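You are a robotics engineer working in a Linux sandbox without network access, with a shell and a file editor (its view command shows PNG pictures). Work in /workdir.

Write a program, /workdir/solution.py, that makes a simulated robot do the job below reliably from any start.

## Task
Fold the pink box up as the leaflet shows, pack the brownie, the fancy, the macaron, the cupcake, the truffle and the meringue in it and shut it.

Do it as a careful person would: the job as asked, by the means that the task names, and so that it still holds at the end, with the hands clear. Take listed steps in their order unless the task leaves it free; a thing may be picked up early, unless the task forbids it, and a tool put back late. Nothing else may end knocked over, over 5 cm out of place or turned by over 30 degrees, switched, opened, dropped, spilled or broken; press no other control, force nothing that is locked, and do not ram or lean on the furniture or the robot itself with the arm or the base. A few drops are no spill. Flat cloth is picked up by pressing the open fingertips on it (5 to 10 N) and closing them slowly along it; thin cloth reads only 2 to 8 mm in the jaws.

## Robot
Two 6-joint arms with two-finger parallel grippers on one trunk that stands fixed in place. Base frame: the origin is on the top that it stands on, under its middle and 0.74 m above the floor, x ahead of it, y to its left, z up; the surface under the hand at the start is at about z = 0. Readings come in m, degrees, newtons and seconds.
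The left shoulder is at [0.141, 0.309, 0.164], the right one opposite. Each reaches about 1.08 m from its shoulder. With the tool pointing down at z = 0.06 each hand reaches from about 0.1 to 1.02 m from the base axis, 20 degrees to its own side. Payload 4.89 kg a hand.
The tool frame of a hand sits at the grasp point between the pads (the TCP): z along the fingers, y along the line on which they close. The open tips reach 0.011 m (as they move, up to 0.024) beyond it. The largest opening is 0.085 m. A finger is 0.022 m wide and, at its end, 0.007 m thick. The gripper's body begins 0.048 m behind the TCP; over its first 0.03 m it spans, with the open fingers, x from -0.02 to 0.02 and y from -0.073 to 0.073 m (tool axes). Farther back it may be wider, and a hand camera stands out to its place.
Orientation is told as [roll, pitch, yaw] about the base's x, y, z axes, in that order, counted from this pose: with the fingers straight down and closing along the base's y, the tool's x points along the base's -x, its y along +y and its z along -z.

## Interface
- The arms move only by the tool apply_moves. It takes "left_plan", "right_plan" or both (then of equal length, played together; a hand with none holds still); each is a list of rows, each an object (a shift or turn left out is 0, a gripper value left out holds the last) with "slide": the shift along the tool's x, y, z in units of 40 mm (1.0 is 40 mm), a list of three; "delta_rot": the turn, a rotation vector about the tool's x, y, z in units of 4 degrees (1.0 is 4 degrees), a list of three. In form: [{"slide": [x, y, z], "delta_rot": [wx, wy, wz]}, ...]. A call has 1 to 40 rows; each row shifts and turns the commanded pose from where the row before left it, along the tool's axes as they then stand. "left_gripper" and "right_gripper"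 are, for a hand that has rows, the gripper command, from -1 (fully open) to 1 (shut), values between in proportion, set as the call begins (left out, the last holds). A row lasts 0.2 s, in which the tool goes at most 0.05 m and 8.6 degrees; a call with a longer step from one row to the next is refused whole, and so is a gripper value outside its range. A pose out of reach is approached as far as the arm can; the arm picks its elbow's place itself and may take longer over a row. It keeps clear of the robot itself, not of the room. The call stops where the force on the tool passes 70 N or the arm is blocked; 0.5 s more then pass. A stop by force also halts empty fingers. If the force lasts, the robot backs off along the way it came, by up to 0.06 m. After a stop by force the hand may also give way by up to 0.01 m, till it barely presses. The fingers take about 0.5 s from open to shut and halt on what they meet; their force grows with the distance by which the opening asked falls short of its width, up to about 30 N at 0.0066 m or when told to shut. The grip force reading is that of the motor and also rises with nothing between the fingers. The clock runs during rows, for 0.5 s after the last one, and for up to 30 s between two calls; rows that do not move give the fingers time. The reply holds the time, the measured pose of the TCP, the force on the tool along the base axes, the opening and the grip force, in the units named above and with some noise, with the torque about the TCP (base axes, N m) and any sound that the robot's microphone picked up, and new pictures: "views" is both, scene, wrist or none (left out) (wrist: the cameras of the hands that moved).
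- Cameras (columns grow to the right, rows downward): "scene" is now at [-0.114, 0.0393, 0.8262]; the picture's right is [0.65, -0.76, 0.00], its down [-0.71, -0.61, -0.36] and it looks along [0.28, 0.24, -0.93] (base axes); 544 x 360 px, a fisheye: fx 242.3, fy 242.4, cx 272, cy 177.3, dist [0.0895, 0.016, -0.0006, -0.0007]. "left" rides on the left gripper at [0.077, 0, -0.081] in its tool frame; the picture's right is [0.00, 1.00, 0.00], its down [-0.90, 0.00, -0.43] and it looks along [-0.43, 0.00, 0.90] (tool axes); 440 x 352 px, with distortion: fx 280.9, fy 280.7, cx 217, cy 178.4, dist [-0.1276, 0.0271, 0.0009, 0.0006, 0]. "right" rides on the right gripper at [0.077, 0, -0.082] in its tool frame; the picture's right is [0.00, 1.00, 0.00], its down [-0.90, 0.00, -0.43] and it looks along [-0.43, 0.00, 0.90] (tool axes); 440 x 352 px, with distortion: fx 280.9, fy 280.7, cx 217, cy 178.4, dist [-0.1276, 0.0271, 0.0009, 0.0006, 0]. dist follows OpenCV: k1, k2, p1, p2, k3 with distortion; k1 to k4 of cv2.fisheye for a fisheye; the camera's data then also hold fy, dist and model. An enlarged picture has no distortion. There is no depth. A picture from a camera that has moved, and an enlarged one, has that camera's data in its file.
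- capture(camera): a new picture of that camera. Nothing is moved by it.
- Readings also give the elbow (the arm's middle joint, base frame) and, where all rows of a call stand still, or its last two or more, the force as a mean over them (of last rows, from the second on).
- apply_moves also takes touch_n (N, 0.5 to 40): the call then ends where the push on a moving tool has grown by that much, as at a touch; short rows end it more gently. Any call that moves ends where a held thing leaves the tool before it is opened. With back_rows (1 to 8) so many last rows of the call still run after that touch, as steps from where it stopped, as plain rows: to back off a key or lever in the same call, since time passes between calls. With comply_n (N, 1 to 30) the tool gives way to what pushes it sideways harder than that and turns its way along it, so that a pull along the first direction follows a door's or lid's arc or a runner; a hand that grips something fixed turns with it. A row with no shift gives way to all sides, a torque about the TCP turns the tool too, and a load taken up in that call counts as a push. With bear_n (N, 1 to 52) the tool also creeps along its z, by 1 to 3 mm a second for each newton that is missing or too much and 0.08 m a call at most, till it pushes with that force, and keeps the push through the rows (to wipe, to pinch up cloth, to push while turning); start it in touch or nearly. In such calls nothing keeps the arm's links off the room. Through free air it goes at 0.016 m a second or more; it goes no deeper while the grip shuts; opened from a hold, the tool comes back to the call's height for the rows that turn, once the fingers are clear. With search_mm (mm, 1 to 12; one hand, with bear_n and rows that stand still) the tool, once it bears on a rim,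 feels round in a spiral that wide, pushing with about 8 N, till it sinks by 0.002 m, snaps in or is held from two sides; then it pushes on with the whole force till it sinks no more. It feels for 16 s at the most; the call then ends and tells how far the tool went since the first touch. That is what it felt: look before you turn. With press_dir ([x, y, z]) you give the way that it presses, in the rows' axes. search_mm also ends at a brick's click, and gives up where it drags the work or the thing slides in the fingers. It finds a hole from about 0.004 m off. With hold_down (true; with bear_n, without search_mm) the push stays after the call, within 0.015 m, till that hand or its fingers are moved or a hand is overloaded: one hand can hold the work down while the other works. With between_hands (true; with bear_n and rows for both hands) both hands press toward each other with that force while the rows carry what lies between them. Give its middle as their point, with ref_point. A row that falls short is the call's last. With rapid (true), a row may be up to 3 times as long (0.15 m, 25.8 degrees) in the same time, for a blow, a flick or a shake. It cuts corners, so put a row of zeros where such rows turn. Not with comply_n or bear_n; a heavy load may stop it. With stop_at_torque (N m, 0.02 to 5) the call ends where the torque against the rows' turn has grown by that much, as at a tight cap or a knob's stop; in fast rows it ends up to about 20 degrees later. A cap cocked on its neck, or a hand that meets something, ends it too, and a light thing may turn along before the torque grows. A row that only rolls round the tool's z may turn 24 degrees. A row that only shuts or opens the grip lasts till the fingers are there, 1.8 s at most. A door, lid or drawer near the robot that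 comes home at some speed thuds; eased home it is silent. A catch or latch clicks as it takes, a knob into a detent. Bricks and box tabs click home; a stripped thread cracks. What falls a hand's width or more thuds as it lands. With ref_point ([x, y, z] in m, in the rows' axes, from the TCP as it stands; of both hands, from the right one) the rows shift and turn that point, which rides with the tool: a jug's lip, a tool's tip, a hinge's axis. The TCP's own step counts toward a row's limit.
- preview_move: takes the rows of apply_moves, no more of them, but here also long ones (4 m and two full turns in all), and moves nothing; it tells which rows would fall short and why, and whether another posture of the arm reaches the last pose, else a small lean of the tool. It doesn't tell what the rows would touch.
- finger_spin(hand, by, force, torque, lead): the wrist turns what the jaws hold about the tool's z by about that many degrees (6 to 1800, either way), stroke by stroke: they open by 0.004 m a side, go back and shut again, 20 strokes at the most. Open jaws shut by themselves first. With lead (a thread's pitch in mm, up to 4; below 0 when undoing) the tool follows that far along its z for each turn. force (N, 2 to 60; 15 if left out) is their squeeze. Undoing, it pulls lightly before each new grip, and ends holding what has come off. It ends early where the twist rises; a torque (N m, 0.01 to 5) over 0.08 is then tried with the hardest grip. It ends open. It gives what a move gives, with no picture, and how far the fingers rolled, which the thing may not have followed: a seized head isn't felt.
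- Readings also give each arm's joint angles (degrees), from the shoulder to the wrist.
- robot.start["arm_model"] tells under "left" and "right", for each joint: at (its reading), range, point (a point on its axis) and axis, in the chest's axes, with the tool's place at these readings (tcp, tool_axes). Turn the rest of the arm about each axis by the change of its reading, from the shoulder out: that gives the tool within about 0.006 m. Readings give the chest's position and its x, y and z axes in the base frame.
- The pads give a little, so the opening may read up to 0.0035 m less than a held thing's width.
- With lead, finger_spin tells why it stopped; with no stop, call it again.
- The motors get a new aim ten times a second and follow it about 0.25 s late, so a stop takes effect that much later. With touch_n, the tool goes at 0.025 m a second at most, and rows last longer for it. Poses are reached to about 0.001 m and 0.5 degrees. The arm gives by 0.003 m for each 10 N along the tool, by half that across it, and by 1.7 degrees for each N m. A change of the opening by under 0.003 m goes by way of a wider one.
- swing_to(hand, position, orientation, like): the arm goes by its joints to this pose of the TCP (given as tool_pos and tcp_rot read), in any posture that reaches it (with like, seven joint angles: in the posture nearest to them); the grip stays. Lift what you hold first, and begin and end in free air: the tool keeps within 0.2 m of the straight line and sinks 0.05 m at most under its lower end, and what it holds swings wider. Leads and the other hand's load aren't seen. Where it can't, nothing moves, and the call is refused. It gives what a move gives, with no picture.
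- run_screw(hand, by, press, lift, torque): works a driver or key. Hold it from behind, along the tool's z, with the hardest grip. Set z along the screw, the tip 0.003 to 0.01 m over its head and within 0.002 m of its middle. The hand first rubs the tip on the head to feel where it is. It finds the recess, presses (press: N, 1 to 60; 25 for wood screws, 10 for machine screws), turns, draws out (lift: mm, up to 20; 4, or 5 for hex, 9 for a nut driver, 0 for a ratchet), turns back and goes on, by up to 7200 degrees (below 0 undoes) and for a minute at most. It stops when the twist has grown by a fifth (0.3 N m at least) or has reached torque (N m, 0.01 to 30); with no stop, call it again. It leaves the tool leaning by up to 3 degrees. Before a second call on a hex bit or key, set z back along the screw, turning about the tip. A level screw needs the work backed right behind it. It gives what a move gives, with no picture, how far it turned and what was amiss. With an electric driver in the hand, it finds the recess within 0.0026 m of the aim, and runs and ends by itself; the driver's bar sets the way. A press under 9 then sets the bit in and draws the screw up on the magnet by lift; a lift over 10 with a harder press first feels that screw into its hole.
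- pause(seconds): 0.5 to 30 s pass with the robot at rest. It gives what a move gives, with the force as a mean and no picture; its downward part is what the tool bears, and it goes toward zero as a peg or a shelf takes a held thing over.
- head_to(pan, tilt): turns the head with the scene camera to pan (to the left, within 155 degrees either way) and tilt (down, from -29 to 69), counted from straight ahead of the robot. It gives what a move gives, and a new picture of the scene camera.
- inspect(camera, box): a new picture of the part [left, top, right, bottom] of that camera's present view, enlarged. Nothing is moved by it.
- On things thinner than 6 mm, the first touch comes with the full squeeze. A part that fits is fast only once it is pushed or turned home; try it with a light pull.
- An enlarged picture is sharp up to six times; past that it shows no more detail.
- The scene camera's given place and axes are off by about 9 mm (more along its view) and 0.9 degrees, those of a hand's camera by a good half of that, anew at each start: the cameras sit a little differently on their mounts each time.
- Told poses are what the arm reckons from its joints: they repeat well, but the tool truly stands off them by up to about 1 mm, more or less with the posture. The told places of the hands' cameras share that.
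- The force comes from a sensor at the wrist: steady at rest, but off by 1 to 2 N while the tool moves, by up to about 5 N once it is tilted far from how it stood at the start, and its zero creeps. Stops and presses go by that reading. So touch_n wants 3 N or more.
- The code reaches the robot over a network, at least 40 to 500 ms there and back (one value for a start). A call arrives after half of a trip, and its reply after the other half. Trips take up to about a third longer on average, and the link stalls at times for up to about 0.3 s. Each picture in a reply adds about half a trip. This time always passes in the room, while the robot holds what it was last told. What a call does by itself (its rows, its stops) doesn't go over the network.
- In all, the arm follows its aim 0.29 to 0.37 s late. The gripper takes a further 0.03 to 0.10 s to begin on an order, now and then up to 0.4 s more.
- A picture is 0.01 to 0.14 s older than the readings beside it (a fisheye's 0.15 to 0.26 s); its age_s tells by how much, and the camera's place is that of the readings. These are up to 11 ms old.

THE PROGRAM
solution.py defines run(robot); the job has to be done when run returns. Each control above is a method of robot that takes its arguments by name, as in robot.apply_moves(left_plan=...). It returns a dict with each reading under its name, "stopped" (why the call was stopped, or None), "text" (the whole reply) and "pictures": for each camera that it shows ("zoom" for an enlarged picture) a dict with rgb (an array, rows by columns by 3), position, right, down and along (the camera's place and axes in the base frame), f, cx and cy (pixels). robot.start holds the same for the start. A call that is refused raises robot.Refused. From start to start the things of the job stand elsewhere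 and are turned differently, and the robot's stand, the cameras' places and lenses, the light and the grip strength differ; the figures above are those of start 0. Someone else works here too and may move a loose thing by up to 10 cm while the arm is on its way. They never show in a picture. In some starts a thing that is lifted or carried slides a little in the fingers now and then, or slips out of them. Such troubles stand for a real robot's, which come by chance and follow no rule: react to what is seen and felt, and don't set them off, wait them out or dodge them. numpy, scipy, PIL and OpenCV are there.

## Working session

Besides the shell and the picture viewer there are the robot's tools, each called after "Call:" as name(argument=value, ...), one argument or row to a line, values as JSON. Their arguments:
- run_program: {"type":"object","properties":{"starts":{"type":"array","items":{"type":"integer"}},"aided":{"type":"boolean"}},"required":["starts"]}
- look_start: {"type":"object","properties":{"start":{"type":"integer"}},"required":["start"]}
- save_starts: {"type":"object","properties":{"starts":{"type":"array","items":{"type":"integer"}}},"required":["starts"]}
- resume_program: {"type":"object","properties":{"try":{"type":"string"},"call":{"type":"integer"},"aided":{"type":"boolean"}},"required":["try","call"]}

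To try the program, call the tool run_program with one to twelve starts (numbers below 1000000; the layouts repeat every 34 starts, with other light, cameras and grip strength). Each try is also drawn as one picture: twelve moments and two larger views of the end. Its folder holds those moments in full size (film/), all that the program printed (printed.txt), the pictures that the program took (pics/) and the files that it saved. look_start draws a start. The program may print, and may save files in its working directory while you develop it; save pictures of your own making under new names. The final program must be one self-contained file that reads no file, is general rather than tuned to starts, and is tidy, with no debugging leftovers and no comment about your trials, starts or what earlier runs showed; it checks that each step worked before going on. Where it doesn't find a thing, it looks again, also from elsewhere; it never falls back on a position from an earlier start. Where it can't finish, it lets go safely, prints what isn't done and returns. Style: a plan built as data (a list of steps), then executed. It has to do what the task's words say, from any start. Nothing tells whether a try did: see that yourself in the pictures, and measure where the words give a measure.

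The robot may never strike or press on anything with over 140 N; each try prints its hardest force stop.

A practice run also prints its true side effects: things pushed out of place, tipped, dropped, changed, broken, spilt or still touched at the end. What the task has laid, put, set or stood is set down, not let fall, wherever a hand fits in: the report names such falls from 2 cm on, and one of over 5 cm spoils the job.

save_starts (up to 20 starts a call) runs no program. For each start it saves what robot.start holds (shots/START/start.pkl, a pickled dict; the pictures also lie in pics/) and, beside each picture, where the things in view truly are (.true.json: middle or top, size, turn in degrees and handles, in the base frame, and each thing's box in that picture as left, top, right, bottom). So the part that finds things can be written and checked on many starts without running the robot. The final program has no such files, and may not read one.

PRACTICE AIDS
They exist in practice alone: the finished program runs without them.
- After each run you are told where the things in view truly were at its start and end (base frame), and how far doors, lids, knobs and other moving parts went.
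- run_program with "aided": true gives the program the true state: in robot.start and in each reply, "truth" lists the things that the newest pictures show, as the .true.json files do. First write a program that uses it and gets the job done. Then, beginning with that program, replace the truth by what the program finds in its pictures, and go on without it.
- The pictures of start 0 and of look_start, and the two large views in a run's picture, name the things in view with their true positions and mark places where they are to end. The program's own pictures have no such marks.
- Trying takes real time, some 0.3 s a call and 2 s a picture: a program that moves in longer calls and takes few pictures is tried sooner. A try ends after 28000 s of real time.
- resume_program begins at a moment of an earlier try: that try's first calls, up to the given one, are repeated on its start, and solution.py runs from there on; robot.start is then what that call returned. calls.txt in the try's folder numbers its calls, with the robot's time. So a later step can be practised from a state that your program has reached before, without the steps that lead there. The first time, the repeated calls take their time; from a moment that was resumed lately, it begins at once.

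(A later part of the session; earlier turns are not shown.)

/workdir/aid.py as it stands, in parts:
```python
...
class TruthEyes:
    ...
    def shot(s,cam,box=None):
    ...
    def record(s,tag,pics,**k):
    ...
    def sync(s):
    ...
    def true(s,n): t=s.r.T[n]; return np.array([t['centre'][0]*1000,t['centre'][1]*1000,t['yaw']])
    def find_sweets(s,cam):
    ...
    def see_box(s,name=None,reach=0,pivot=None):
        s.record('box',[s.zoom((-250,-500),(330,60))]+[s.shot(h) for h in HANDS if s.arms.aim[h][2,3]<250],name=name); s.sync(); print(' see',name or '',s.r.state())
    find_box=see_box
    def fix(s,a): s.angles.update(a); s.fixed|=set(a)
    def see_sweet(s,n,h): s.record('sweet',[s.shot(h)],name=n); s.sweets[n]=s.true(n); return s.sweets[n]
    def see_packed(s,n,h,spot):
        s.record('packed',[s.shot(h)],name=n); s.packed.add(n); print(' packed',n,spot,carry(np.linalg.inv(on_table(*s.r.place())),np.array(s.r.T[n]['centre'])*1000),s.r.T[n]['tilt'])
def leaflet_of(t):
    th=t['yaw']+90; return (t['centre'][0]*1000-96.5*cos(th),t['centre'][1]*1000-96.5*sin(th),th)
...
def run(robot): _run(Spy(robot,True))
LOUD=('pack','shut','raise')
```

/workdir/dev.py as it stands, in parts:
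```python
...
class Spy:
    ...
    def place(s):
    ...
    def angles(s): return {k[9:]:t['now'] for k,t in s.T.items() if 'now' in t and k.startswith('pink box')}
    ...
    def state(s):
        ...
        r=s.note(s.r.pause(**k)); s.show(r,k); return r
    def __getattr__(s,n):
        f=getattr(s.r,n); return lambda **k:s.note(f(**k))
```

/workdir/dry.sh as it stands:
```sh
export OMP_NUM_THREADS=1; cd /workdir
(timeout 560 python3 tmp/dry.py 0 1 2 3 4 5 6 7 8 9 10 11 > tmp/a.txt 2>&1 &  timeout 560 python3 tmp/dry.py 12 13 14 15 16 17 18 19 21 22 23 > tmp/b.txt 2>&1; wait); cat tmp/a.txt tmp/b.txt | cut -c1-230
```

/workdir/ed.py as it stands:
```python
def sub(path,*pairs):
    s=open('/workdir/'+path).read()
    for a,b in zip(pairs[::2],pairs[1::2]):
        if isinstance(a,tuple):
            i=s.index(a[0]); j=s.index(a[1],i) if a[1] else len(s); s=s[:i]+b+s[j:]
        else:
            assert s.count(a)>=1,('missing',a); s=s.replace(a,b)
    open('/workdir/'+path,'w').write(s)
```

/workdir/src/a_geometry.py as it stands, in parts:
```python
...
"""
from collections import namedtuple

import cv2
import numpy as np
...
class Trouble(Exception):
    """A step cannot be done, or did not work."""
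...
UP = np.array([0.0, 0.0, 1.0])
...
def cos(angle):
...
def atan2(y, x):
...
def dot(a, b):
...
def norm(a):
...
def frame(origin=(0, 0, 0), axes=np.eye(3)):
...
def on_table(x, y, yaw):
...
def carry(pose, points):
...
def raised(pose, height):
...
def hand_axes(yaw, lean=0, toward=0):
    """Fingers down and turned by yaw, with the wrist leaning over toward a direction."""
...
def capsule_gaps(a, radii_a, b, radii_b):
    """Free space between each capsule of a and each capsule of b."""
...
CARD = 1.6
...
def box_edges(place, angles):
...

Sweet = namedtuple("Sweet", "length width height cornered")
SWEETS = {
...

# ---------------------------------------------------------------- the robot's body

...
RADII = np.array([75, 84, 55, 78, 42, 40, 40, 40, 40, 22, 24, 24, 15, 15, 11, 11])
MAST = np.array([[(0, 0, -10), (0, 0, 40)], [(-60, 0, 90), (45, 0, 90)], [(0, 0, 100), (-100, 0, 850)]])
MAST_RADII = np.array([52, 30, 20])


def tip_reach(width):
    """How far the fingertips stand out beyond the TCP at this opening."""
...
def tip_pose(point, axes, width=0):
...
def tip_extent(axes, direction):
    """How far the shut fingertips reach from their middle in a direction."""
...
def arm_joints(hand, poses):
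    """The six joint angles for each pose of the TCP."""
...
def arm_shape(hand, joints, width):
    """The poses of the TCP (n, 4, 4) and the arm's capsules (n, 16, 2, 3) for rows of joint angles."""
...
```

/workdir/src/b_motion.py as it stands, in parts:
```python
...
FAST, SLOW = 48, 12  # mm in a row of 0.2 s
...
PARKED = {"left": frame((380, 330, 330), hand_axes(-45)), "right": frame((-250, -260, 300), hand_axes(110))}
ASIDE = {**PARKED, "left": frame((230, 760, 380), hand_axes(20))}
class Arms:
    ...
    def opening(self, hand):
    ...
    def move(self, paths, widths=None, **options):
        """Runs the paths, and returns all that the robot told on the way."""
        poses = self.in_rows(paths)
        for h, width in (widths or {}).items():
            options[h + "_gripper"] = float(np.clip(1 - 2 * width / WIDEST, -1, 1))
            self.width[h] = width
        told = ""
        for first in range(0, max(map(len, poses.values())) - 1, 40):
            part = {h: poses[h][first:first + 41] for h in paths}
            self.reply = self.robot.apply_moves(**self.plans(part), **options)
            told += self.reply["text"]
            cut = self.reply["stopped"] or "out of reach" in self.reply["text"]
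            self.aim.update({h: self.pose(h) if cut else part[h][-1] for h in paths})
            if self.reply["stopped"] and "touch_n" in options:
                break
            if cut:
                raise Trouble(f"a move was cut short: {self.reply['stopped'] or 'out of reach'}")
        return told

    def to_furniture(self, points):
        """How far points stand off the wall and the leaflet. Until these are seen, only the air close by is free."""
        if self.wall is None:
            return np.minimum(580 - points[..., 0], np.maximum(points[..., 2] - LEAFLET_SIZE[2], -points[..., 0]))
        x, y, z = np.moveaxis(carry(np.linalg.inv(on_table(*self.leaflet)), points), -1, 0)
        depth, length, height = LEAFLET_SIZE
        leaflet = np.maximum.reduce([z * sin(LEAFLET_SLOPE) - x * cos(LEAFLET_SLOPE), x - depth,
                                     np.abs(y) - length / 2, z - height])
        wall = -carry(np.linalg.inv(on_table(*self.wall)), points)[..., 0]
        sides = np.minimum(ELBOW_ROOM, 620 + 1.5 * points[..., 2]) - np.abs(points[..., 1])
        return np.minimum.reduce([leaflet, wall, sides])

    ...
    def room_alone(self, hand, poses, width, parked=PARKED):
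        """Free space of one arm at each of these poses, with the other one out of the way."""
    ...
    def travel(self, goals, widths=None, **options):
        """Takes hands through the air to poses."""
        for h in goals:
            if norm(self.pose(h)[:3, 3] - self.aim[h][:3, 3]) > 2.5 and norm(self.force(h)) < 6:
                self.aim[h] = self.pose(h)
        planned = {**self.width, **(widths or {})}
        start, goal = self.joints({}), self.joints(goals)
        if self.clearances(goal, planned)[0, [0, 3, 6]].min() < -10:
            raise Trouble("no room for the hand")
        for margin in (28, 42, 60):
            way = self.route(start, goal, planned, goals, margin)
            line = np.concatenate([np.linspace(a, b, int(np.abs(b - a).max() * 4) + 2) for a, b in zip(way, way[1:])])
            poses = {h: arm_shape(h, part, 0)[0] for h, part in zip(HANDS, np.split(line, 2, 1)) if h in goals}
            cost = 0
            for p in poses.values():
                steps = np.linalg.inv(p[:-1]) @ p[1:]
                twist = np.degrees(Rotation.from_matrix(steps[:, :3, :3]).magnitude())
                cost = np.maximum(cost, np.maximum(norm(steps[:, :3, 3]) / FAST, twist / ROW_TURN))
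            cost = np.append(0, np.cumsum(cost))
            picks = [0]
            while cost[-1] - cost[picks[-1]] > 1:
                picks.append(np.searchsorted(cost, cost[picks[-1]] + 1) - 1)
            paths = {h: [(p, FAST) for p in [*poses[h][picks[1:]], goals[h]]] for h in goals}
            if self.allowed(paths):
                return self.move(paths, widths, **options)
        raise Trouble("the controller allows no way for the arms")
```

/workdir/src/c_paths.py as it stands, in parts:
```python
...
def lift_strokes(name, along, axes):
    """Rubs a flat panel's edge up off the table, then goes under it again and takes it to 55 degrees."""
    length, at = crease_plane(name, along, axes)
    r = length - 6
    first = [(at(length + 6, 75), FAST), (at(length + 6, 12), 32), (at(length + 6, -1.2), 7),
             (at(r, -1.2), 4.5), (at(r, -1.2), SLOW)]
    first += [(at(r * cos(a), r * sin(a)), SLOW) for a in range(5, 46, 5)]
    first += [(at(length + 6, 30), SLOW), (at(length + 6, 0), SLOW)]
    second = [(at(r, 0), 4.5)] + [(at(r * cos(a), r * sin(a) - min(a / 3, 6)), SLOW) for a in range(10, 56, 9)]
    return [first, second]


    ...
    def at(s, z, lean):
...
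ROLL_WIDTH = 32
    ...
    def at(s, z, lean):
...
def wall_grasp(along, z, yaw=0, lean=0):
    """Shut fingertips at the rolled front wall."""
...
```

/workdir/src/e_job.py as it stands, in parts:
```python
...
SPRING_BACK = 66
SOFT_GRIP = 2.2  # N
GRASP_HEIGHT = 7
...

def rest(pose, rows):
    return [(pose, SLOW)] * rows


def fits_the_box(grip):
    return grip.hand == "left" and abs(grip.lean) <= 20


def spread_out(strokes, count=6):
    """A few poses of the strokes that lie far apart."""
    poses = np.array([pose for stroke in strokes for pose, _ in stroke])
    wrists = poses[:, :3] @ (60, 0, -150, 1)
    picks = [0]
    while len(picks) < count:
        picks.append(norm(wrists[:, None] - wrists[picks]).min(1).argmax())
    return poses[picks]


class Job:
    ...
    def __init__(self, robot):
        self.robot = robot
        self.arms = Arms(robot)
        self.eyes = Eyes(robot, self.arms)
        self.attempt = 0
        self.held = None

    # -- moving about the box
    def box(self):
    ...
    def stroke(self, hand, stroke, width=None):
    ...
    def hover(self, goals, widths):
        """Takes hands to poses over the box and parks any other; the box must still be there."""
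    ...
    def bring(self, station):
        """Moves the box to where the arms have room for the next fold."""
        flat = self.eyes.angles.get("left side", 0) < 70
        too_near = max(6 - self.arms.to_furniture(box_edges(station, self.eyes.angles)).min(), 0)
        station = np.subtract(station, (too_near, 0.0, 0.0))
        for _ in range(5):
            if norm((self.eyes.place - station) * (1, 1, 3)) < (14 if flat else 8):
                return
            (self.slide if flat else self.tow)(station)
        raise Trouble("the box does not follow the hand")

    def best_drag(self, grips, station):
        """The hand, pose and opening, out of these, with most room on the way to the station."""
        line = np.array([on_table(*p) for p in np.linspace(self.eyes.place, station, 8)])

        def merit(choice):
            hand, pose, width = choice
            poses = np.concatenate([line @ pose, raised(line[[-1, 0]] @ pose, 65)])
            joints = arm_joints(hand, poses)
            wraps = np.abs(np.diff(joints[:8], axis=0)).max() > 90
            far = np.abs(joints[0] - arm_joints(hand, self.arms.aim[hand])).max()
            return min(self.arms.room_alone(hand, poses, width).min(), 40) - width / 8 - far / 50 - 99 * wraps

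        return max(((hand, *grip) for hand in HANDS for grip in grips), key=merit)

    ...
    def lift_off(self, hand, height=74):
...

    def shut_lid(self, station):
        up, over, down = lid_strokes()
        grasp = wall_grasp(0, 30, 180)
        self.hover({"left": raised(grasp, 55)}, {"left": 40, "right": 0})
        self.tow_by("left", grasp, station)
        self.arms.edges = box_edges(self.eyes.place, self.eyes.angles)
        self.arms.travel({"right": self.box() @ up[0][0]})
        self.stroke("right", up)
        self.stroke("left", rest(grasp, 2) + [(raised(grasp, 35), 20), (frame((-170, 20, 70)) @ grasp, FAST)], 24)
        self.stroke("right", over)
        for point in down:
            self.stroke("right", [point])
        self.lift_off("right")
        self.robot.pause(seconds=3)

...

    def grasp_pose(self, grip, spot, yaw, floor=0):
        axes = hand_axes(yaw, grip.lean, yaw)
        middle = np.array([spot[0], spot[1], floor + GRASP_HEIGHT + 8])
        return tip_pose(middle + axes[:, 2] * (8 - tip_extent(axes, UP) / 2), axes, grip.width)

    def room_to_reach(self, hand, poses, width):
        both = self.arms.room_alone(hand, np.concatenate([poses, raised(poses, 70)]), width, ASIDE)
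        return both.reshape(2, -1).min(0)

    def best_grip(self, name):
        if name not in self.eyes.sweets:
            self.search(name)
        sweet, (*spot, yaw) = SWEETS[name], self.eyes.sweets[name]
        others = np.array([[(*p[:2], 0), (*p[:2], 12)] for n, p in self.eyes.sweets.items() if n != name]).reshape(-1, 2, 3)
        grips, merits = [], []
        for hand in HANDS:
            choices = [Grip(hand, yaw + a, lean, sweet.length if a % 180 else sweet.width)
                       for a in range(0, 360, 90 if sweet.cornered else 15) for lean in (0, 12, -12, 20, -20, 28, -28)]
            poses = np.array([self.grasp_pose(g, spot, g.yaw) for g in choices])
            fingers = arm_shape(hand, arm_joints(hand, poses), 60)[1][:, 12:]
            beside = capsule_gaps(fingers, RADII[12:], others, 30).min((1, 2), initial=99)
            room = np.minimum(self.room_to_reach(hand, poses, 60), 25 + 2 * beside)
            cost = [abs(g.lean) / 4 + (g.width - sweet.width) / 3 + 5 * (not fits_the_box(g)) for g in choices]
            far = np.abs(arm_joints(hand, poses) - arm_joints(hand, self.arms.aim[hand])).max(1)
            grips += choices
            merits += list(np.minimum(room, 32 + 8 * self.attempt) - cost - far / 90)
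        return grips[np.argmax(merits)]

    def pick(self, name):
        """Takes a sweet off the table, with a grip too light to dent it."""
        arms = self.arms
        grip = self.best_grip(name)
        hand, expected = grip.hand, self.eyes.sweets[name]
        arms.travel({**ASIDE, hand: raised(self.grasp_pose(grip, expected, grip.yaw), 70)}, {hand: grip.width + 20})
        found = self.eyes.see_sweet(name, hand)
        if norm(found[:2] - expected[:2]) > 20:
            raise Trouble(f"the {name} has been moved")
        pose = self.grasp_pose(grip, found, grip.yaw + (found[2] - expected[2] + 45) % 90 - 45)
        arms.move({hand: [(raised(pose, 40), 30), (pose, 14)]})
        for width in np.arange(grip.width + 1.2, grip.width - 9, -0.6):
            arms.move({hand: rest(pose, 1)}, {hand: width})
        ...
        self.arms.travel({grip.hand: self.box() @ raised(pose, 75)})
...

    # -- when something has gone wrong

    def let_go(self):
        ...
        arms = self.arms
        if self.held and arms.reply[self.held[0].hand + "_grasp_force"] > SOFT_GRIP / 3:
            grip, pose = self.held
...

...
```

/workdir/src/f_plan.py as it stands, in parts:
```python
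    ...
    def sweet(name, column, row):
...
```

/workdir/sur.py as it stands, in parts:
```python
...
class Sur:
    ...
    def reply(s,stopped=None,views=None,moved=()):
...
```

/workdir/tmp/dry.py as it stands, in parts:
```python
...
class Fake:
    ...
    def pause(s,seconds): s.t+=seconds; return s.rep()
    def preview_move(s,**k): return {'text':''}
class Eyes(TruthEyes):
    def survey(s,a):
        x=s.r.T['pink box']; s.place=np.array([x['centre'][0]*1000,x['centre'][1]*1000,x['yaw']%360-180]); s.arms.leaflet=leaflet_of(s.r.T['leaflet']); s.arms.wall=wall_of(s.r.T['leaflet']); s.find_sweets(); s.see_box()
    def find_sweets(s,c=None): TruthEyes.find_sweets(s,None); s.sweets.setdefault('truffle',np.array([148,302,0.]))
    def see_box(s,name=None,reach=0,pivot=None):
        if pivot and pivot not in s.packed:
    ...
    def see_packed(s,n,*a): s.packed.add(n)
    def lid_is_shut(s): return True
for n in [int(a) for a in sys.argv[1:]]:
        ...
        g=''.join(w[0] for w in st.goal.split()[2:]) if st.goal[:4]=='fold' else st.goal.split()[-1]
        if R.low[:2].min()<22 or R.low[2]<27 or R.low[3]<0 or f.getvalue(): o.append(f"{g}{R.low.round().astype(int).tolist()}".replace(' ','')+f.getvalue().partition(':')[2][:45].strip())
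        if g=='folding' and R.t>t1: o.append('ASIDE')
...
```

```bash
cd /workdir && export OMP_NUM_THREADS=1 && python3 - <<'E'
from ed import sub
sub('src/a_geometry.py',
("Sweet = namedtuple","# ---------------------------------------------------------------- the robot's body"),
'''# The squeeze is by how much the jaws are asked to shut past the width: a grip of 1 to 2 N.
Sweet = namedtuple("Sweet", "length width height cornered squeeze")
SWEETS = {
    "brownie": Sweet(46, 34, 22, True, 3.0),
    "fancy": Sweet(40, 40, 24, True, 1.8),
    "macaron": Sweet(41, 41, 23, False, 1.5),
    "cupcake": Sweet(40, 40, 37, False, 4.0),
    "truffle": Sweet(31, 31, 27, False, 2.8),
    "meringue": Sweet(40, 40, 31, False, 0.9),
}

''',
"MAST_RADII = np.array([52, 30, 20])\n","MAST_RADII = np.array([52, 30, 20])\nFEET = np.array([MAST[0], [(60, -420, 0), (60, -420, 60)]])\nFEET_RADII = np.array([52, 97])\n")
sub('src/b_motion.py',"LEAFLET_SIZE[2], -points[..., 0])","LEAFLET_SIZE[2], 240 - points[..., 0])",
"for margin in (28, 42, 60):","for margin in (28, 36, 44, 30, 52, 60):",
'''            if self.reply["stopped"] and "touch_n" in options:
                break
''','')
sub('src/c_paths.py',
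'''    first = [(at(length + 6, 75), FAST), (at(length + 6, 12), 32), (at(length + 6, -1.2), 7),
             (at(r, -1.2), 4.5), (at(r, -1.2), SLOW)]
''','''    first = [(at(length + 5, z), pace) for z, pace in ((75, FAST), (12, 32), (3, 4.5), (-1.2, 1.1), (-1.2, 1))]
    first += [(at(r, -1.2), 2.3), (at(r, -1.2), SLOW)]
''',
"(at(length + 6, 0), SLOW)]\n    second = [(at(r, 0), 4.5)]","(at(length + 6, 9), SLOW), (at(length + 6, 1.5), 4)]\n    second = [(at(r, 1.5), 4.5)]")
sub('src/e_job.py',
("SOFT_GRIP =","def rest"),'''GRASP_HEIGHT = 2.5  # of the fingertips over what a sweet stands on
Grip = namedtuple("Grip", "yaw lean width")


''',
("def fits_the_box","def spread_out"),"",
"(self.slide if flat else self.tow)(station)\n",'''place = self.eyes.place
            stops = [station, np.append(station[:2], place[2]), np.append(place[:2], station[2])]
            stop = max(stops, key=lambda stop: min(self.room_to_drag([place, stop, station]), 0) // 5)
            (self.slide if flat else self.tow)(stop)
''',
"    def best_drag",'''    def swept(self, stops):
        """The edges of the box all along its way through these places."""
        return np.concatenate([box_edges(place, self.eyes.angles)
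                               for a, b in zip(stops, stops[1:]) for place in np.linspace(a, b, 7)])

    def room_to_drag(self, stops):
        edges = self.swept(stops)
        standing = edges[edges[..., 2].max(1) > 10]
        return capsule_gaps(FEET, FEET_RADII, standing, 0).min(initial=self.arms.to_furniture(edges).min())

    def best_drag''',
("        told = \"\"\n        for lean, along","    def shut_lid"),'''        self.press_tabs()
        self.eyes.fix({name: 90 for name in ("front wall", "wall top", "inner wall", "left side", "right side",
                                             "left front ear", "right front ear")})
        self.eyes.see_box()

    def press_tabs(self):
        """Pinches the double wall, rocks it till the tabs stand over their slots, and presses on its top."""
        told, low = "", wall_grasp(0, 11)
        for lean in (6, 9, 12):
            told += self.stroke("left", rest(low, 5) + [(wall_grasp(0, 11, lean=lean), 5)] * 7 + rest(low, 3), 0)
            if self.arms.opening("left") > 10:
                continue
            told += self.stroke("left", rest(low, 2) + [(wall_grasp(0, 66), 28)], 16)
            for z in (51, 49.5, 48, 46.5, 45):
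                if told.count("click") < 2:
                    told += self.stroke("left", [(wall_grasp(0, z), 3)], 0)
            self.stroke("left", [(wall_grasp(0, 80), 20)])
            if told.count("click") >= 2:
                return
            self.stroke("left", rest(wall_grasp(0, 80), 2) + [(low, 20)], ROLL_WIDTH)
        raise Trouble("the tabs did not click home")

''',
("    def grasp_pose","    # -- when something"),'''    def grasp_pose(self, grip, spot, yaw, floor=0):
        axes = hand_axes(yaw, grip.lean, yaw)
        depth = (15 - GRASP_HEIGHT - tip_extent(axes, UP)) / cos(grip.lean)
        return tip_pose(np.array([spot[0], spot[1], floor + 15]) + axes[:, 2] * depth, axes, grip.width)

    def room_to_reach(self, poses, width):
        both = self.arms.room_alone("left", np.concatenate([poses, raised(poses, 70)]), width)
        return both.reshape(2, -1).min(0)

    def way_to(self, poses):
        return np.abs(arm_joints("left", poses) - arm_joints("left", self.arms.aim["left"])).max(1)

    def best_grip(self, name):
        if name not in self.eyes.sweets:
            self.search(name)
        sweet, (*spot, yaw) = SWEETS[name], self.eyes.sweets[name]
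        others = np.array([[(*p[:2], 0), (*p[:2], 12)] for n, p in self.eyes.sweets.items() if n != name])
        grips = [Grip(yaw + a, lean, sweet.length if a % 180 else sweet.width)
                 for a in range(0, 360, 90 if sweet.cornered else 15)
                 for lean in (0, 12, -12, 20, -20, 30, -30, 40, -40, 50)]
        poses = np.array([self.grasp_pose(g, spot, g.yaw) for g in grips])
        hand = arm_shape("left", arm_joints("left", poses), 60)[1][:, 8:]
        beside = np.minimum(capsule_gaps(hand, RADII[8:], others.reshape(-1, 2, 3), 28).min((1, 2), initial=99),
                            capsule_gaps(hand, RADII[8:], self.arms.edges, 0).min((1, 2)))
        room = np.minimum(self.room_to_reach(poses, 60), 25 + 2 * beside)
        cost = [abs(g.lean) / 4 + (g.width - sweet.width) / 3 + 5 * (abs(g.lean) > 20) for g in grips]
        return grips[np.argmax(np.minimum(room, 32 + 8 * self.attempt) - cost - self.way_to(poses) / 90)]

    def squeeze(self, width):
        """Shuts the left hand lightly. A finger that bounces off ends the call, which is then repeated."""
        still = {"left": rest(self.arms.aim["left"], 1)}
        for _ in range(3):
            self.arms.move(still, {"left": width + 4.5})
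            with suppress(Trouble):
                return self.arms.move(still, {"left": width})
        raise Trouble("the fingers do not settle on the sweet")

    def pick(self, name):
        """Takes a sweet off the table, with a grip too light to dent it."""
        arms = self.arms
        for _ in range(3):
            grip = self.best_grip(name)
            expected = self.eyes.sweets[name]
            above = raised(self.grasp_pose(grip, expected, grip.yaw), 70)
            arms.travel({**PARKED, "left": above}, {"left": grip.width + 16})
            found = self.eyes.see_sweet(name)
            if found is not None and norm(found[:2] - expected[:2]) < 20:
                break
        else:
            raise Trouble(f"the {name} does not stay where it was seen")
        pose = self.grasp_pose(grip, found, grip.yaw + (found[2] - expected[2] + 45) % 90 - 45)
        arms.move({"left": [(raised(pose, 42), 30), (pose, 14)]})
        for tighter in (0, 0.5, 1, 1.5, 2):
            self.squeeze(grip.width - SWEETS[name].squeeze - tighter)
            with suppress(Trouble):
                arms.move({"left": [(raised(pose, 12), 6)]})
            if self.eyes.holds(name, np.linalg.inv(pose) @ on_table(*found)):
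                self.held = name, pose, np.linalg.inv(pose) @ on_table(*found)
                del self.eyes.sweets[name]
                arms.move({"left": [(raised(pose, 58), 25)]})
                return grip
            arms.move({"left": rest(arms.aim["left"], 1) + [(pose, 8)]}, {"left": grip.width + 8})
        raise Trouble(f"the {name} does not come up with the fingers")

    def put(self, pose):
        """Sets the held sweet down and lets go of it."""
        arms, (name, _, in_hand) = self.arms, self.held
        arms.move({"left": [(raised(pose, 50), 25), (raised(pose, 12), 20), (pose, 5)]})
        self.held = None
        arms.move({"left": rest(pose, 3) + [(raised(pose, 30), 15), (raised(pose, 75), 25)]},
                  {"left": arms.opening("left") + SWEETS[name].squeeze + 4})
        down = pose @ in_hand
        self.eyes.sweets[name] = np.array([*down[:2, 3], atan2(down[1, 0], down[0, 0])])
        if self.eyes.see_sweet(name) is None:
            raise Trouble(f"the {name} is not where it was set down")

    def set_aside(self, name, zone):
        """Moves a sweet to the nearest free spot outside the zone where the hand can stand upright."""
        grip = self.pick(name)
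        spots = np.array([(x, y) for x in range(120, 420, 20) for y in range(40, 320, 20)])
        others = np.array([p[:2] for p in self.eyes.sweets.values()]).reshape(-1, 2)
        poses = np.array([self.grasp_pose(grip, spot, grip.yaw, 0.5) for spot in spots])
        upright = np.array([tip_pose((*spot, GRASP_HEIGHT), hand_axes(-45)) for spot in spots])
        room = np.minimum.reduce([norm(spots[:, None] - others).min(1, initial=999) - 60,
                                  norm(spots[:, None] - zone).min(1) - 50,
                                  self.room_to_reach(poses, 60), self.room_to_reach(upright, 60)])
        pose = poses[(np.minimum(room, 40) - norm(spots - self.held[1][:2, 3]) / 50).argmax()]
        self.arms.travel({"left": raised(pose, 58)})
        self.put(pose)

    def ground(self, stops):
        """Points of the table that the box passes over on its way through these places."""
        edges = self.swept(stops)
        return np.linspace(edges[:, 0, :2], edges[:, 1, :2], 6).reshape(-1, 2)

    def make_room(self, stations):
        """Clears the ground that the box and the fingers round it will cover."""
        zone = self.ground([self.eyes.place, *stations])
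        for name in SWEETS:
            if name in self.eyes.sweets and norm(zone - self.eyes.sweets[name][:2]).min() < 58:
                self.set_aside(name, zone)

    def search(self, name):
        """Looks for a sweet from above the table, then from closer by with a hand's camera."""
        self.arms.travel(ASIDE)
        self.eyes.find_sweets("scene")
        for spot in ((330, 400), (330, 200), (330, 40), (150, 120), (170, -100)):
            if name not in self.eyes.sweets:
                self.arms.travel({"left": frame((*spot, 330), hand_axes(-60))})
                self.eyes.find_sweets("left")
        if name not in self.eyes.sweets:
            raise Trouble(f"the {name} is nowhere to be seen")

    def pack(self, name, station, column, row):
        self.bring(station)
        if abs(self.best_grip(name).lean) > 20:
            self.set_aside(name, self.ground([self.eyes.place] * 2))
        grip = self.pick(name)
        spot = (column * (68 - grip.width / 2), row)
        poses = np.array([self.grasp_pose(grip, spot, yaw + 90 * column, CARD + 0.5) for yaw in (0, 180)])
        outward = dot(poses[:, :2, 2], np.sign(spot)) < -0.3
        room = self.room_to_reach(self.box() @ poses, grip.width)
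        pose = poses[(np.minimum(room, 32) - 15 * outward - self.way_to(self.box() @ poses) / 90).argmax()]
        self.hover({"left": raised(pose, 75)}, None)
        self.put(self.box() @ pose)
        if norm(self.eyes.sweets[name][:2] - carry(self.box(), (*spot, 0))[:2]) > 15:
            raise Trouble(f"the {name} is not in its place")

''',
("        if self.held and","        self.held = None\n        for hand"),'''        if self.held and self.eyes.holds(self.held[0], self.held[2]):
            self.lift_off("left", max(100 - arms.aim["left"][2, 3], 1))
            arms.travel({"left": raised(self.held[1], 58)})
            self.put(self.held[1])
''')
sub('src/a_geometry.py',"from collections import namedtuple\n","from collections import namedtuple\nfrom contextlib import suppress\n")
sub('aid.py',("    def see_sweet","def leaflet_of"),'''    def see_sweet(s,n):
        s.record('sweet',[s.shot('left')],name=n); s.sweets[n]=s.true(n); print(' sweet',n,carry(np.linalg.inv(on_table(*s.r.place())),np.array(s.r.T[n]['centre'])*1000),s.r.T[n]['tilt']); return s.sweets[n]
    def holds(s,n,in_hand):
        s.record('held',[s.shot('left')],name=n,in_hand=in_hand); return s.r.T[n]['foot_top_z'][0]>.006
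''',
"s.sync(); print(' see',name or '',s.r.state())","s.sync(); name and print(' see',name,s.r.state())\n        if name=='front wall' and 'pink box front wall' not in s.r.seen: s.angles[name]=42",
"LOUD=('pack','shut','raise')","LOUD=('shut','raise')")
sub('dev.py',"    def __getattr__","""    def preview_move(s,**k):
        r=s.r.preview_move(**k)
        if 'short' in r['text']: print('  preview:',r['text'][r['text'].index('short')-40:][:170].replace('\\n',' '))
        return r
    def __getattr__""")
sub('tmp/dry.py',("    def see_sweet","    def lid_is"),"    def see_sweet(s,n): return s.sweets[n]\n    def holds(s,*a): return True\n",
"if R.low[:2].min()<22 or R.low[2]<27 or R.low[3]<0 or","if g not in('things','lbe') and (R.low[:2].min()<22 or R.low[2]<27 or R.low[3]<0 and g[1:]!='fe') or")
E
bash dry.sh; ./mk.sh dev.py aid.py
```

```text
0 540 15s v8
1 514 10s v8
2 510 8s v8
3 527 9s v8
4 528 9s v8 folding[17,91,352,33] ASIDE
5 510 8s v8
6 520 12s v8
7 516 10s v8
8 521 9s v8
9 518 10s v8
10 513 8s v8
11 515 10s v8
12 519 11s v8
13 525 10s v8 ASIDE
14 536 15s v8
15 516 11s v8
16 513 9s v8
17 529 11s v8
18 512 12s v8
19 521 11s v8
21 539 10s v8 ASIDE
22 510 8s v8
23 526 7s v8 ASIDE
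built
```

Call:
run_program(
  starts=[3,12,17],
  aided=true,
)

```text
start 3: the program crashed; ended at 12 s after 13 calls; force stops 0; side effects: none; picture: runs/049_start3/film.png
truly, at the start (base frame, m): pink box middle [0.152, -0.25, 0.001], turned 178.0 degrees; brownie middle [0.348, 0.095, 0.011], turned -62.0 degrees; pink box inside top [0.152, -0.251, 0.002], turned 178.0 degrees; fancy middle [0.019, 0.157, 0.012], turned -146.0 degrees; macaron middle [0.381, 0.004, 0.012], turned 34.0 degrees; cupcake middle [0.42, 0.401, 0.018], turned -161.0 degrees; meringue middle [0.462, 0.159, 0.016], turned -152.0 degrees; leaflet middle [0.443, -0.281, 0.133], turned -104.0 degrees; plug middle [0.25, 0.34, 0.014], turned -168.0 degrees; pink box left front ear middle [0.283, -0.149, 0.001], turned to -0.0 degrees (shut 90.0, open 0.0); pink box left side middle [0.279, -0.255, 0.001], turned to 0.0 degrees (shut 90.0, open 0.0)
truly, at the end (base frame, m): pink box middle [0.152, -0.25, 0.001], turned 178.0 degrees; brownie middle [0.348, 0.095, 0.011], turned -62.0 degrees; pink box inside top [0.152, -0.251, 0.002], turned 178.0 degrees; fancy middle [0.019, 0.157, 0.012], turned -146.0 degrees; macaron middle [0.381, 0.004, 0.012], turned 34.0 degrees; cupcake middle [0.42, 0.401, 0.018], turned -161.0 degrees; truffle middle [0.148, 0.302, 0.013], turned -97.0 degrees; meringue middle [0.462, 0.159, 0.016], turned -152.0 degrees; pink box right side middle [0.025, -0.244, 0.001], turned to 0.0 degrees (shut 90.0, open 0.0); pink box right back ear middle [0.021, -0.349, 0.001], turned to 0.0 degrees (shut 90.0, open 0.0); pink box right front ear middle [0.03, -0.138, 0.001], turned to -0.0 degrees (shut 90.0, open 0.0)
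truly, parts that move: pink box left front ear turns from 90 (shut) to 0 (open) degrees: -0 at the start, -0 to -0 on the way, -0 at the end; pink box left side turns from 90 (shut) to 0 (open) degrees: 0 at the start, 0 to 0 on the way, 0 at the end; pink box right side turns from 90 (shut) to 0 (open) degrees: 0 at the start, 0 to 0 on the way, 0 at the end; pink box right front ear turns from 90 (shut) to 0 (open) degrees: -0 at the start, -0 to -0 on the way, -0 at the end; pink box right back ear turns from 90 (shut) to 0 (open) degrees: 0 at the start, 0 to 0 on the way, 0 at the end
# find the things 0
  preview: hes the last pose)
  preview: hes the last pose)
  preview: hes the last pose)
  preview: hes the last pose)
  preview: hes the last pose)
  preview: hes the last pose)
Could not find the things: the controller allows no way for the arms.
  preview: hes the last pose)
  preview: hes the last pose)
  preview: hes the last pose)
  preview: hes the last pose)
Traceback (most recent call last):
  File "solution.py", line 1162, in run
    def run(robot): _run(Spy(robot,True))
                    ~~~~^^^^^^^^^^^^^^^^^
  File "solution.py", line 1068, in run
    while plan and carry_out(job, plan[0]):
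                   ~~~~~~~~~^^^^^^^^^^^^^^
  File "solution.py", line 1161, in carry_out
    print('#',step.goal,round(job.arms.reply['time_s'])); job.robot.quiet=not step.goal.startswith(LOUD); return _co(job,step)
                                                                                                                 ~~~^^^^^^^^^^
  File "solution.py", line 1058, in carry_out
    job.recover()
    ~~~~~~~~~~~^^
  File "solution.py", line 996, in recover
    self.eyes.find_box()
    ~~~~~~~~~~~~~~~~~~^^
  File "solution.py", line 1145, in see_box
    s.record('box',[s.zoom((-250,-500),(330,60))]+[s.shot(h) for h in HANDS if s.arms.aim[h][2,3]<250],name=name); s.sync(); name and print(' see',name,s.r.state())
                    ~~~~~~^^^^^^^^^^^^^^^^^^^^^^
  File "solution.py", line 1126, in zoom
    c=s.cam; P=np.array([(x,y,0) for x in (lo[0],hi[0]) for y in (lo[1],hi[1])])/1000-c['position']; P=P@np.array([c['right'],c['down'],c['along']]).T
      ^^^^^
AttributeError: 'TruthEyes' object has no attribute 'cam'

start 12: the program ran to its end; ended at 680 s after 443 calls; force stops 0; side effects: none; picture: runs/049_start12/film.png
truly, at the start (base frame, m): pink box middle [0.053, -0.201, 0.001], turned 143.0 degrees; brownie middle [0.491, 0.07, 0.011], turned -133.0 degrees; pink box inside top [0.052, -0.202, 0.002], turned 143.0 degrees; fancy middle [0.054, 0.222, 0.012], turned -143.0 degrees; macaron middle [0.271, 0.167, 0.012], turned 96.0 degrees; cupcake middle [0.486, 0.461, 0.018], turned 132.0 degrees; truffle middle [0.375, 0.184, 0.013], turned 108.0 degrees; meringue middle [0.36, 0.376, 0.016], turned -93.0 degrees; leaflet middle [0.383, -0.267, 0.133], turned -96.0 degrees; pink box left front ear middle [0.218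, -0.193, 0.001], turned to -0.0 degrees (shut 90.0, open 0.0); pink box inner wall middle [0.151, -0.072, 0.001], turned to -0.0 degrees (shut 90.0, open 0.0); pink box wall top middle [0.134, -0.094, 0.001], turned to -0.0 degrees (shut 90.0, open 0.0); pink box front wall middle [0.117, -0.117, 0.001], turned to -0.0 degrees (shut 90.0, open 0.0)
truly, at the end (base frame, m): pink box middle [0.112, -0.195, 0.001], turned 90.0 degrees; brownie middle [0.075, -0.143, 0.013], turned 179.0 degrees; pink box inside top [0.111, -0.195, 0.002], turned 90.0 degrees; fancy middle [0.076, -0.242, 0.014], turned 1.0 degrees; macaron middle [0.148, -0.151, 0.014], turned 104.0 degrees; cupcake middle [0.145, -0.242, 0.02], turned 119.0 degrees; truffle middle [0.068, -0.194, 0.015], turned 89.0 degrees; meringue middle [0.135, -0.195, 0.018], turned -105.0 degrees; pink box lid flap middle [0.049, -0.195, 0.183], turned to 100.1 degrees (shut 90.0, open 0.0); pink box lid middle [0.014, -0.195, 0.116], turned to 50.1 degrees (shut 90.0, open 0.0); pink box left lid wing middle [0.034, -0.292, 0.116], turned to 92.8 degrees (shut 90.0, open 0.0); plug middle [0.2, 0.39, 0.014], turned -168.0 degrees; pink box right lid wing middle [0.035, -0.099, 0.116], turned to 94.2 degrees (shut 90.0, open 0.0); pink box back wall middle [0.016, -0.195, 0.021], turned to 50.7 degrees (shut 90.0, open 0.0); pink box left back ear middle [0.034, -0.268, 0.027], turned to 89.0 degrees (shut 90.0, open 0.0); pink box right back ear middle [0.035, -0.122, 0.027], turned to 89.6 degrees (shut 90.0, open 0.0)
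truly, parts that move: pink box left front ear turns from 90 (shut) to 0 (open) degrees: -0 at the start, -77.2 to 156.7 on the way, 89.6 at the end; pink box inner wall turns from 90 (shut) to 0 (open) degrees: -0 at the start, -0 to 106.1 on the way, 93.2 at the end; pink box wall top turns from 90 (shut) to 0 (open) degrees: -0 at the start, -0 to 102.3 on the way, 86 at the end; pink box front wall turns from 90 (shut) to 0 (open) degrees: -0 at the start, -0 to 90.5 on the way, 89.5 at the end; pink box right lid wing turns from 90 (shut) to 0 (open) degrees: 0 at the start, 0 to 163.2 on the way, 94.2 at the end; pink box right back ear turns from 90 (shut) to 0 (open) degrees: 0 at the start, -78.7 to 157.2 on the way, 89.6 at the end; pink box lid turns from 90 (shut) to 0 (open) degrees: 0 at the start, 0 to 91.1 on the way, 50.1 at the end; pink box lid flap turns from 90 (shut) to 0 (open) degrees: 0 at the start, 0 to 172 on the way, 100.1 at the end
26.3 F[0,0,0] B[ 107. -182. -35.] t0
331 R13 o0.0 g26.3 F[0,0,0] B[ 107. -182. -35.] t0
333 L10 o32.5 g0.8 F[1,1,3] B[ 108. -181. -35.] t0 iw=44 wt=102 lfe=90
338 L16 o6.4 g33.9 F[1,0,0] B[ 108. -181. -35.] t0 iw=106 wt=74 rfe=90
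339 L4 o16.0 g0.2 F[1,0,-1] B[ 108. -181. -35.] t0 wt=78 iw=101 fw=90
  !! ['heard: click, click']
341 L5 o0.0 g24.1 F[0,2,7] B[ 108. -181. -35.] t0 wt=88 iw=91
342 L2 o0.0 g25.7 F[1,0,0] B[ 108. -181. -35.] t0
# fold the left lid wing 342
 see left lid wing B[ 108. -196. -116.] t0 llw=93
# fold the right lid wing 376
 see right lid wing B[ 106. -150.  -62.] t0 rlw=94 lbe=92
# fold the lid flap 410
 see lid flap B[ 145. -199.  -98.] t0 lf=100
# pack the brownie 448
 sweet brownie [-260.  357.   11.] 0
 sweet brownie [-50.7 -37.1  13. ] 0
# pack the fancy 480
 sweet fancy [-409.3  -72.9   12. ] 0
 sweet fancy [ 46. -37.  14.] 0
# pack the macaron 504
 sweet macaron [-355.  136.   12.] 0
 sweet macaron [-42.8  34.5  14. ] 0
# pack the cupcake 523
 sweet cupcake [-630.4  372.2   18. ] 0
  !! ['stopped in row 7 (left hand): the held thing left the tool; the commanded pose is now the measured one']
544 L7 o36.4 g1.0 F[1,0,0] B[ 136. -182. -88.] t0 iw=92 wt=87
Could not pack the cupcake: a move was cut short: stopped in row 7 (left hand): the held thing left the tool; the commanded pose is now the measured one.
 sweet cupcake [47. 33. 20.] 0
 sweet cupcake [46. 33. 20.] 0
# pack the truffle 594
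 sweet truffle [-377.  241.   13.] 0
 sweet truffle [ -1. -45.  15.] 0
# pack the meringue 616
 sweet meringue [-569.  226.   16.] 0
 sweet meringue [ 0. 23. 18.] 0
# shut the lid 642
644 L2 o40.3 g0.1 F[1,0,1] R2 o0.0 g24.0 F[-1,0,0] B[ 135. -193. -90.] t0
646 L3 o40.3 g0.0 F[2,0,0] B[ 135. -193. -90.] t0
649 L8 o6.4 g34.1 F[1,-1,1] B[ 106. -195. -90.] t0 iw=94
652 R9 o0.0 g23.6 F[0,0,0] B[ 106. -195. -90.] t0
658 R29 o0.0 g24.1 F[-2,1,-1] B[ 106. -195. -90.] t0 l=13
661 L8 o24.4 g0.1 F[2,0,0] B[ 106. -195. -90.] t0 bw=90
664 R9 o0.0 g23.9 F[-1,0,1] B[ 112. -195. -90.] t0 l=58
665 R2 o0.0 g24.3 F[-1,0,1] B[ 112. -195. -90.] t0 l=66
666 R2 o0.0 g23.9 F[0,0,1] B[ 112. -195. -90.] t0 l=71
667 R2 o0.0 g23.6 F[0,1,1] B[ 112. -195. -90.] t0 l=76
668 R2 o0.0 g24.4 F[-1,0,1] B[ 112. -195. -90.] t0 l=83
670 R2 o0.0 g23.8 F[-1,0,1] B[ 112. -195. -90.] t0 l=89
671 R1 o0.0 g24.3 F[0,1,1] B[ 112. -195. -90.] t0 l=91
672 R2 o0.0 g23.7 F[0,0,0] B[ 112. -195. -90.] t0 l=66
676 B[ 112. -195. -90.] t0
# take the hands away 672
The box is folded, packed and shut.

start 17: the program ran to its end; ended at 746 s after 366 calls; force stops 0; side effects: none; picture: runs/049_start17/film.png
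truly, at the start (base frame, m): pink box middle [0.047, -0.198, 0.001], turned -170.0 degrees; brownie middle [0.112, 0.292, 0.011], turned -141.0 degrees; pink box inside top [0.047, -0.199, 0.002], turned -170.0 degrees; fancy middle [0.076, 0.146, 0.012], turned -1.0 degrees; macaron middle [0.23, 0.102, 0.012], turned -159.0 degrees; cupcake middle [0.393, 0.055, 0.018], turned 63.0 degrees; truffle middle [0.285, 0.284, 0.013], turned 160.0 degrees; meringue middle [0.515, 0.313, 0.016], turned -124.0 degrees; leaflet middle [0.41, -0.248, 0.133], turned -92.0 degrees; pink box left front ear middle [0.155, -0.072, 0.001], turned to -0.0 degrees (shut 90.0, open 0.0); pink box left side middle [0.173, -0.177, 0.001], turned to 0.0 degrees (shut 90.0, open 0.0)
truly, at the end (base frame, m): pink box middle [0.107, -0.183, 0.003], turned 145.0 degrees; brownie middle [0.112, 0.292, 0.011], turned -141.0 degrees; pink box inside top [0.107, -0.183, 0.004], turned 145.0 degrees; fancy middle [0.076, 0.146, 0.012], turned -1.0 degrees; macaron middle [0.23, 0.102, 0.012], turned -159.0 degrees; truffle middle [0.285, 0.284, 0.013], turned 160.0 degrees; pink box inner wall middle [0.179, -0.079, 0.037], turned to 75.6 degrees (shut 90.0, open 0.0); pink box front wall middle [0.167, -0.096, 0.006], turned to 12.0 degrees (shut 90.0, open 0.0); pink box left front ear middle [0.21, -0.16, 0.027], turned to 90.2 degrees (shut 90.0, open 0.0); pink box right front ear middle [0.093, -0.078, 0.027], turned to 90.1 degrees (shut 90.0, open 0.0); pink box wall top middle [0.183, -0.073, 0.012], turned to 23.2 degrees (shut 90.0, open 0.0); pink box right side middle [0.025, -0.124, 0.03], turned to 90.6 degrees (shut 90.0, open 0.0); pink box left side middle [0.191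, -0.24, 0.03], turned to 90.1 degrees (shut 90.0, open 0.0); pink box left back ear middle [0.125, -0.286, 0.031], turned to 93.2 degrees (shut 90.0, open 0.0); pink box right back ear middle [0.004, -0.203, 0.031], turned to 91.0 degrees (shut 90.0, open 0.0); pink box back wall middle [0.047, -0.269, 0.003], turned to -7.0 degrees (shut 90.0, open 0.0)
truly, parts that move: pink box left front ear turns from 90 (shut) to 0 (open) degrees: -0 at the start, -77.4 to 157.4 on the way, 90.2 at the end; pink box left side turns from 90 (shut) to 0 (open) degrees: 0 at the start, 0 to 163.3 on the way, 90.1 at the end; pink box right side turns from 90 (shut) to 0 (open) degrees: 0 at the start, 0 to 163.4 on the way, 90.6 at the end; pink box right back ear turns from 90 (shut) to 0 (open) degrees: 0 at the start, -79.7 to 157.4 on the way, 91 at the end; pink box right front ear turns from 90 (shut) to 0 (open) degrees: -0 at the start, -77.9 to 157.1 on the way, 90.1 at the end; pink box back wall turns from 90 (shut) to 0 (open) degrees: -0 at the start, -9.4 to 0.3 on the way, -7 at the end; pink box front wall turns from 90 (shut) to 0 (open) degrees: -0 at the start, -0.2 to 90.5 on the way, 12 at the end; pink box right lid wing turns from 90 (shut) to 0 (open) degrees: 0 at the start, 0 to 0.1 on the way, 0.1 at the end
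 107. -183. -35.] t2 iw=75
639 L2 o36.0 g0.1 F[1,0,0] B[ 107. -183. -35.] t2 fw=12
646 L26 o36.0 g0.1 F[1,-1,1] R26 o0.0 g34.1 F[0,0,-1] B[ 107. -183. -35.] t2 l=5
653 L23 o0.0 g33.6 F[1,0,1] R23 o0.0 g33.3 F[0,0,-1] B[ 107. -183. -35.] t2
658 R4 o0.0 g31.8 F[1,-6,24] B[ 107. -183. -35.] t0 bw=0
665 L32 o0.0 g33.8 F[1,0,1] B[ 107. -183. -35.] t0
672 L25 o0.0 g33.8 F[1,0,0] B[ 107. -182. -35.] t0
 see front wall B[ 107. -182.  -35.] t0 
680 L27 o31.9 g0.1 F[1,0,0] B[ 107. -182. -35.] t0
681 R1 o0.0 g33.8 F[1,0,-1] B[ 107. -183. -35.] t2 bw=-7
685 R13 o0.0 g34.2 F[0,0,-2] B[ 107. -183. -35.] t2
688 L10 o31.9 g0.0 F[1,0,1] B[ 107. -183. -35.] t2
693 L16 o0.0 g34.0 F[1,0,1] B[ 107. -183. -35.] t2
695 L4 o16.1 g0.0 F[1,0,0] B[ 107. -183. -35.] t2
697 L5 o0.0 g34.2 F[1,0,1] B[ 107. -183. -35.] t2
698 L1 o0.0 g33.9 F[1,0,1] B[ 107. -183. -35.] t2
700 L1 o0.0 g34.0 F[1,0,0] B[ 107. -183. -35.] t2
701 L1 o0.0 g33.3 F[1,0,1] B[ 107. -183. -35.] t2
702 L1 o0.0 g33.7 F[1,0,1] B[ 107. -183. -35.] t2
704 L2 o0.0 g33.5 F[1,0,0] B[ 107. -183. -35.] t2
706 L6 o31.9 g0.2 F[1,0,1] B[ 107. -183. -35.] t2 fw=7 iw=77
711 L17 o0.0 g33.6 F[1,0,0] B[ 107. -183. -35.] t2 fw=12
713 L4 o16.1 g0.0 F[0,0,0] B[ 107. -183. -35.] t2 iw=76
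715 L5 o0.0 g33.5 F[1,0,0] B[ 107. -183. -35.] t2
717 L1 o0.0 g33.8 F[1,0,1] B[ 107. -183. -35.] t2
718 L1 o0.0 g33.9 F[1,0,1] B[ 107. -183. -35.] t2
719 L1 o0.0 g33.8 F[0,0,1] B[ 107. -183. -35.] t2
720 L1 o0.0 g34.4 F[1,0,1] B[ 107. -183. -35.] t2
722 L2 o0.0 g34.0 F[1,0,0] B[ 107. -183. -35.] t2
724 L6 o31.9 g0.0 F[1,0,1] B[ 107. -183. -35.] t2 fw=7 iw=77 wt=24
730 L17 o0.0 g33.6 F[1,0,1] B[ 107. -183. -35.] t2 fw=12
732 L4 o16.1 g0.1 F[0,0,0] B[ 107. -183. -35.] t2 iw=76
734 L5 o0.0 g33.4 F[0,0,1] B[ 107. -183. -35.] t2
735 L1 o0.0 g34.3 F[0,0,1] B[ 107. -183. -35.] t2
737 L1 o0.0 g32.9 F[1,0,1] B[ 107. -183. -35.] t2
738 L1 o0.0 g34.2 F[1,0,1] B[ 107. -183. -35.] t2
739 L1 o0.0 g33.9 F[1,0,1] B[ 107. -183. -35.] t2
741 L2 o0.0 g34.2 F[1,0,0] B[ 107. -183. -35.] t2
743 L6 o31.9 g0.2 F[1,0,1] B[ 107. -183. -35.] t2 fw=7 iw=77
Could not raise and lock the front wall: the tabs did not click home.
745 L1 o36.0 g0.0 F[1,-1,1] B[ 107. -183. -35.] t2 iw=76
746 L2 o36.0 g0.0 F[1,0,0] B[ 107. -183. -35.] t2 fw=12
Not done: raise and lock the front wall; fold the left lid wing; fold the right lid wing; fold the lid flap; pack the brownie; pack the fancy; pack the macaron; pack the cupcake; pack the truffle; pack the meringue; shut the lid; take the hands away
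```

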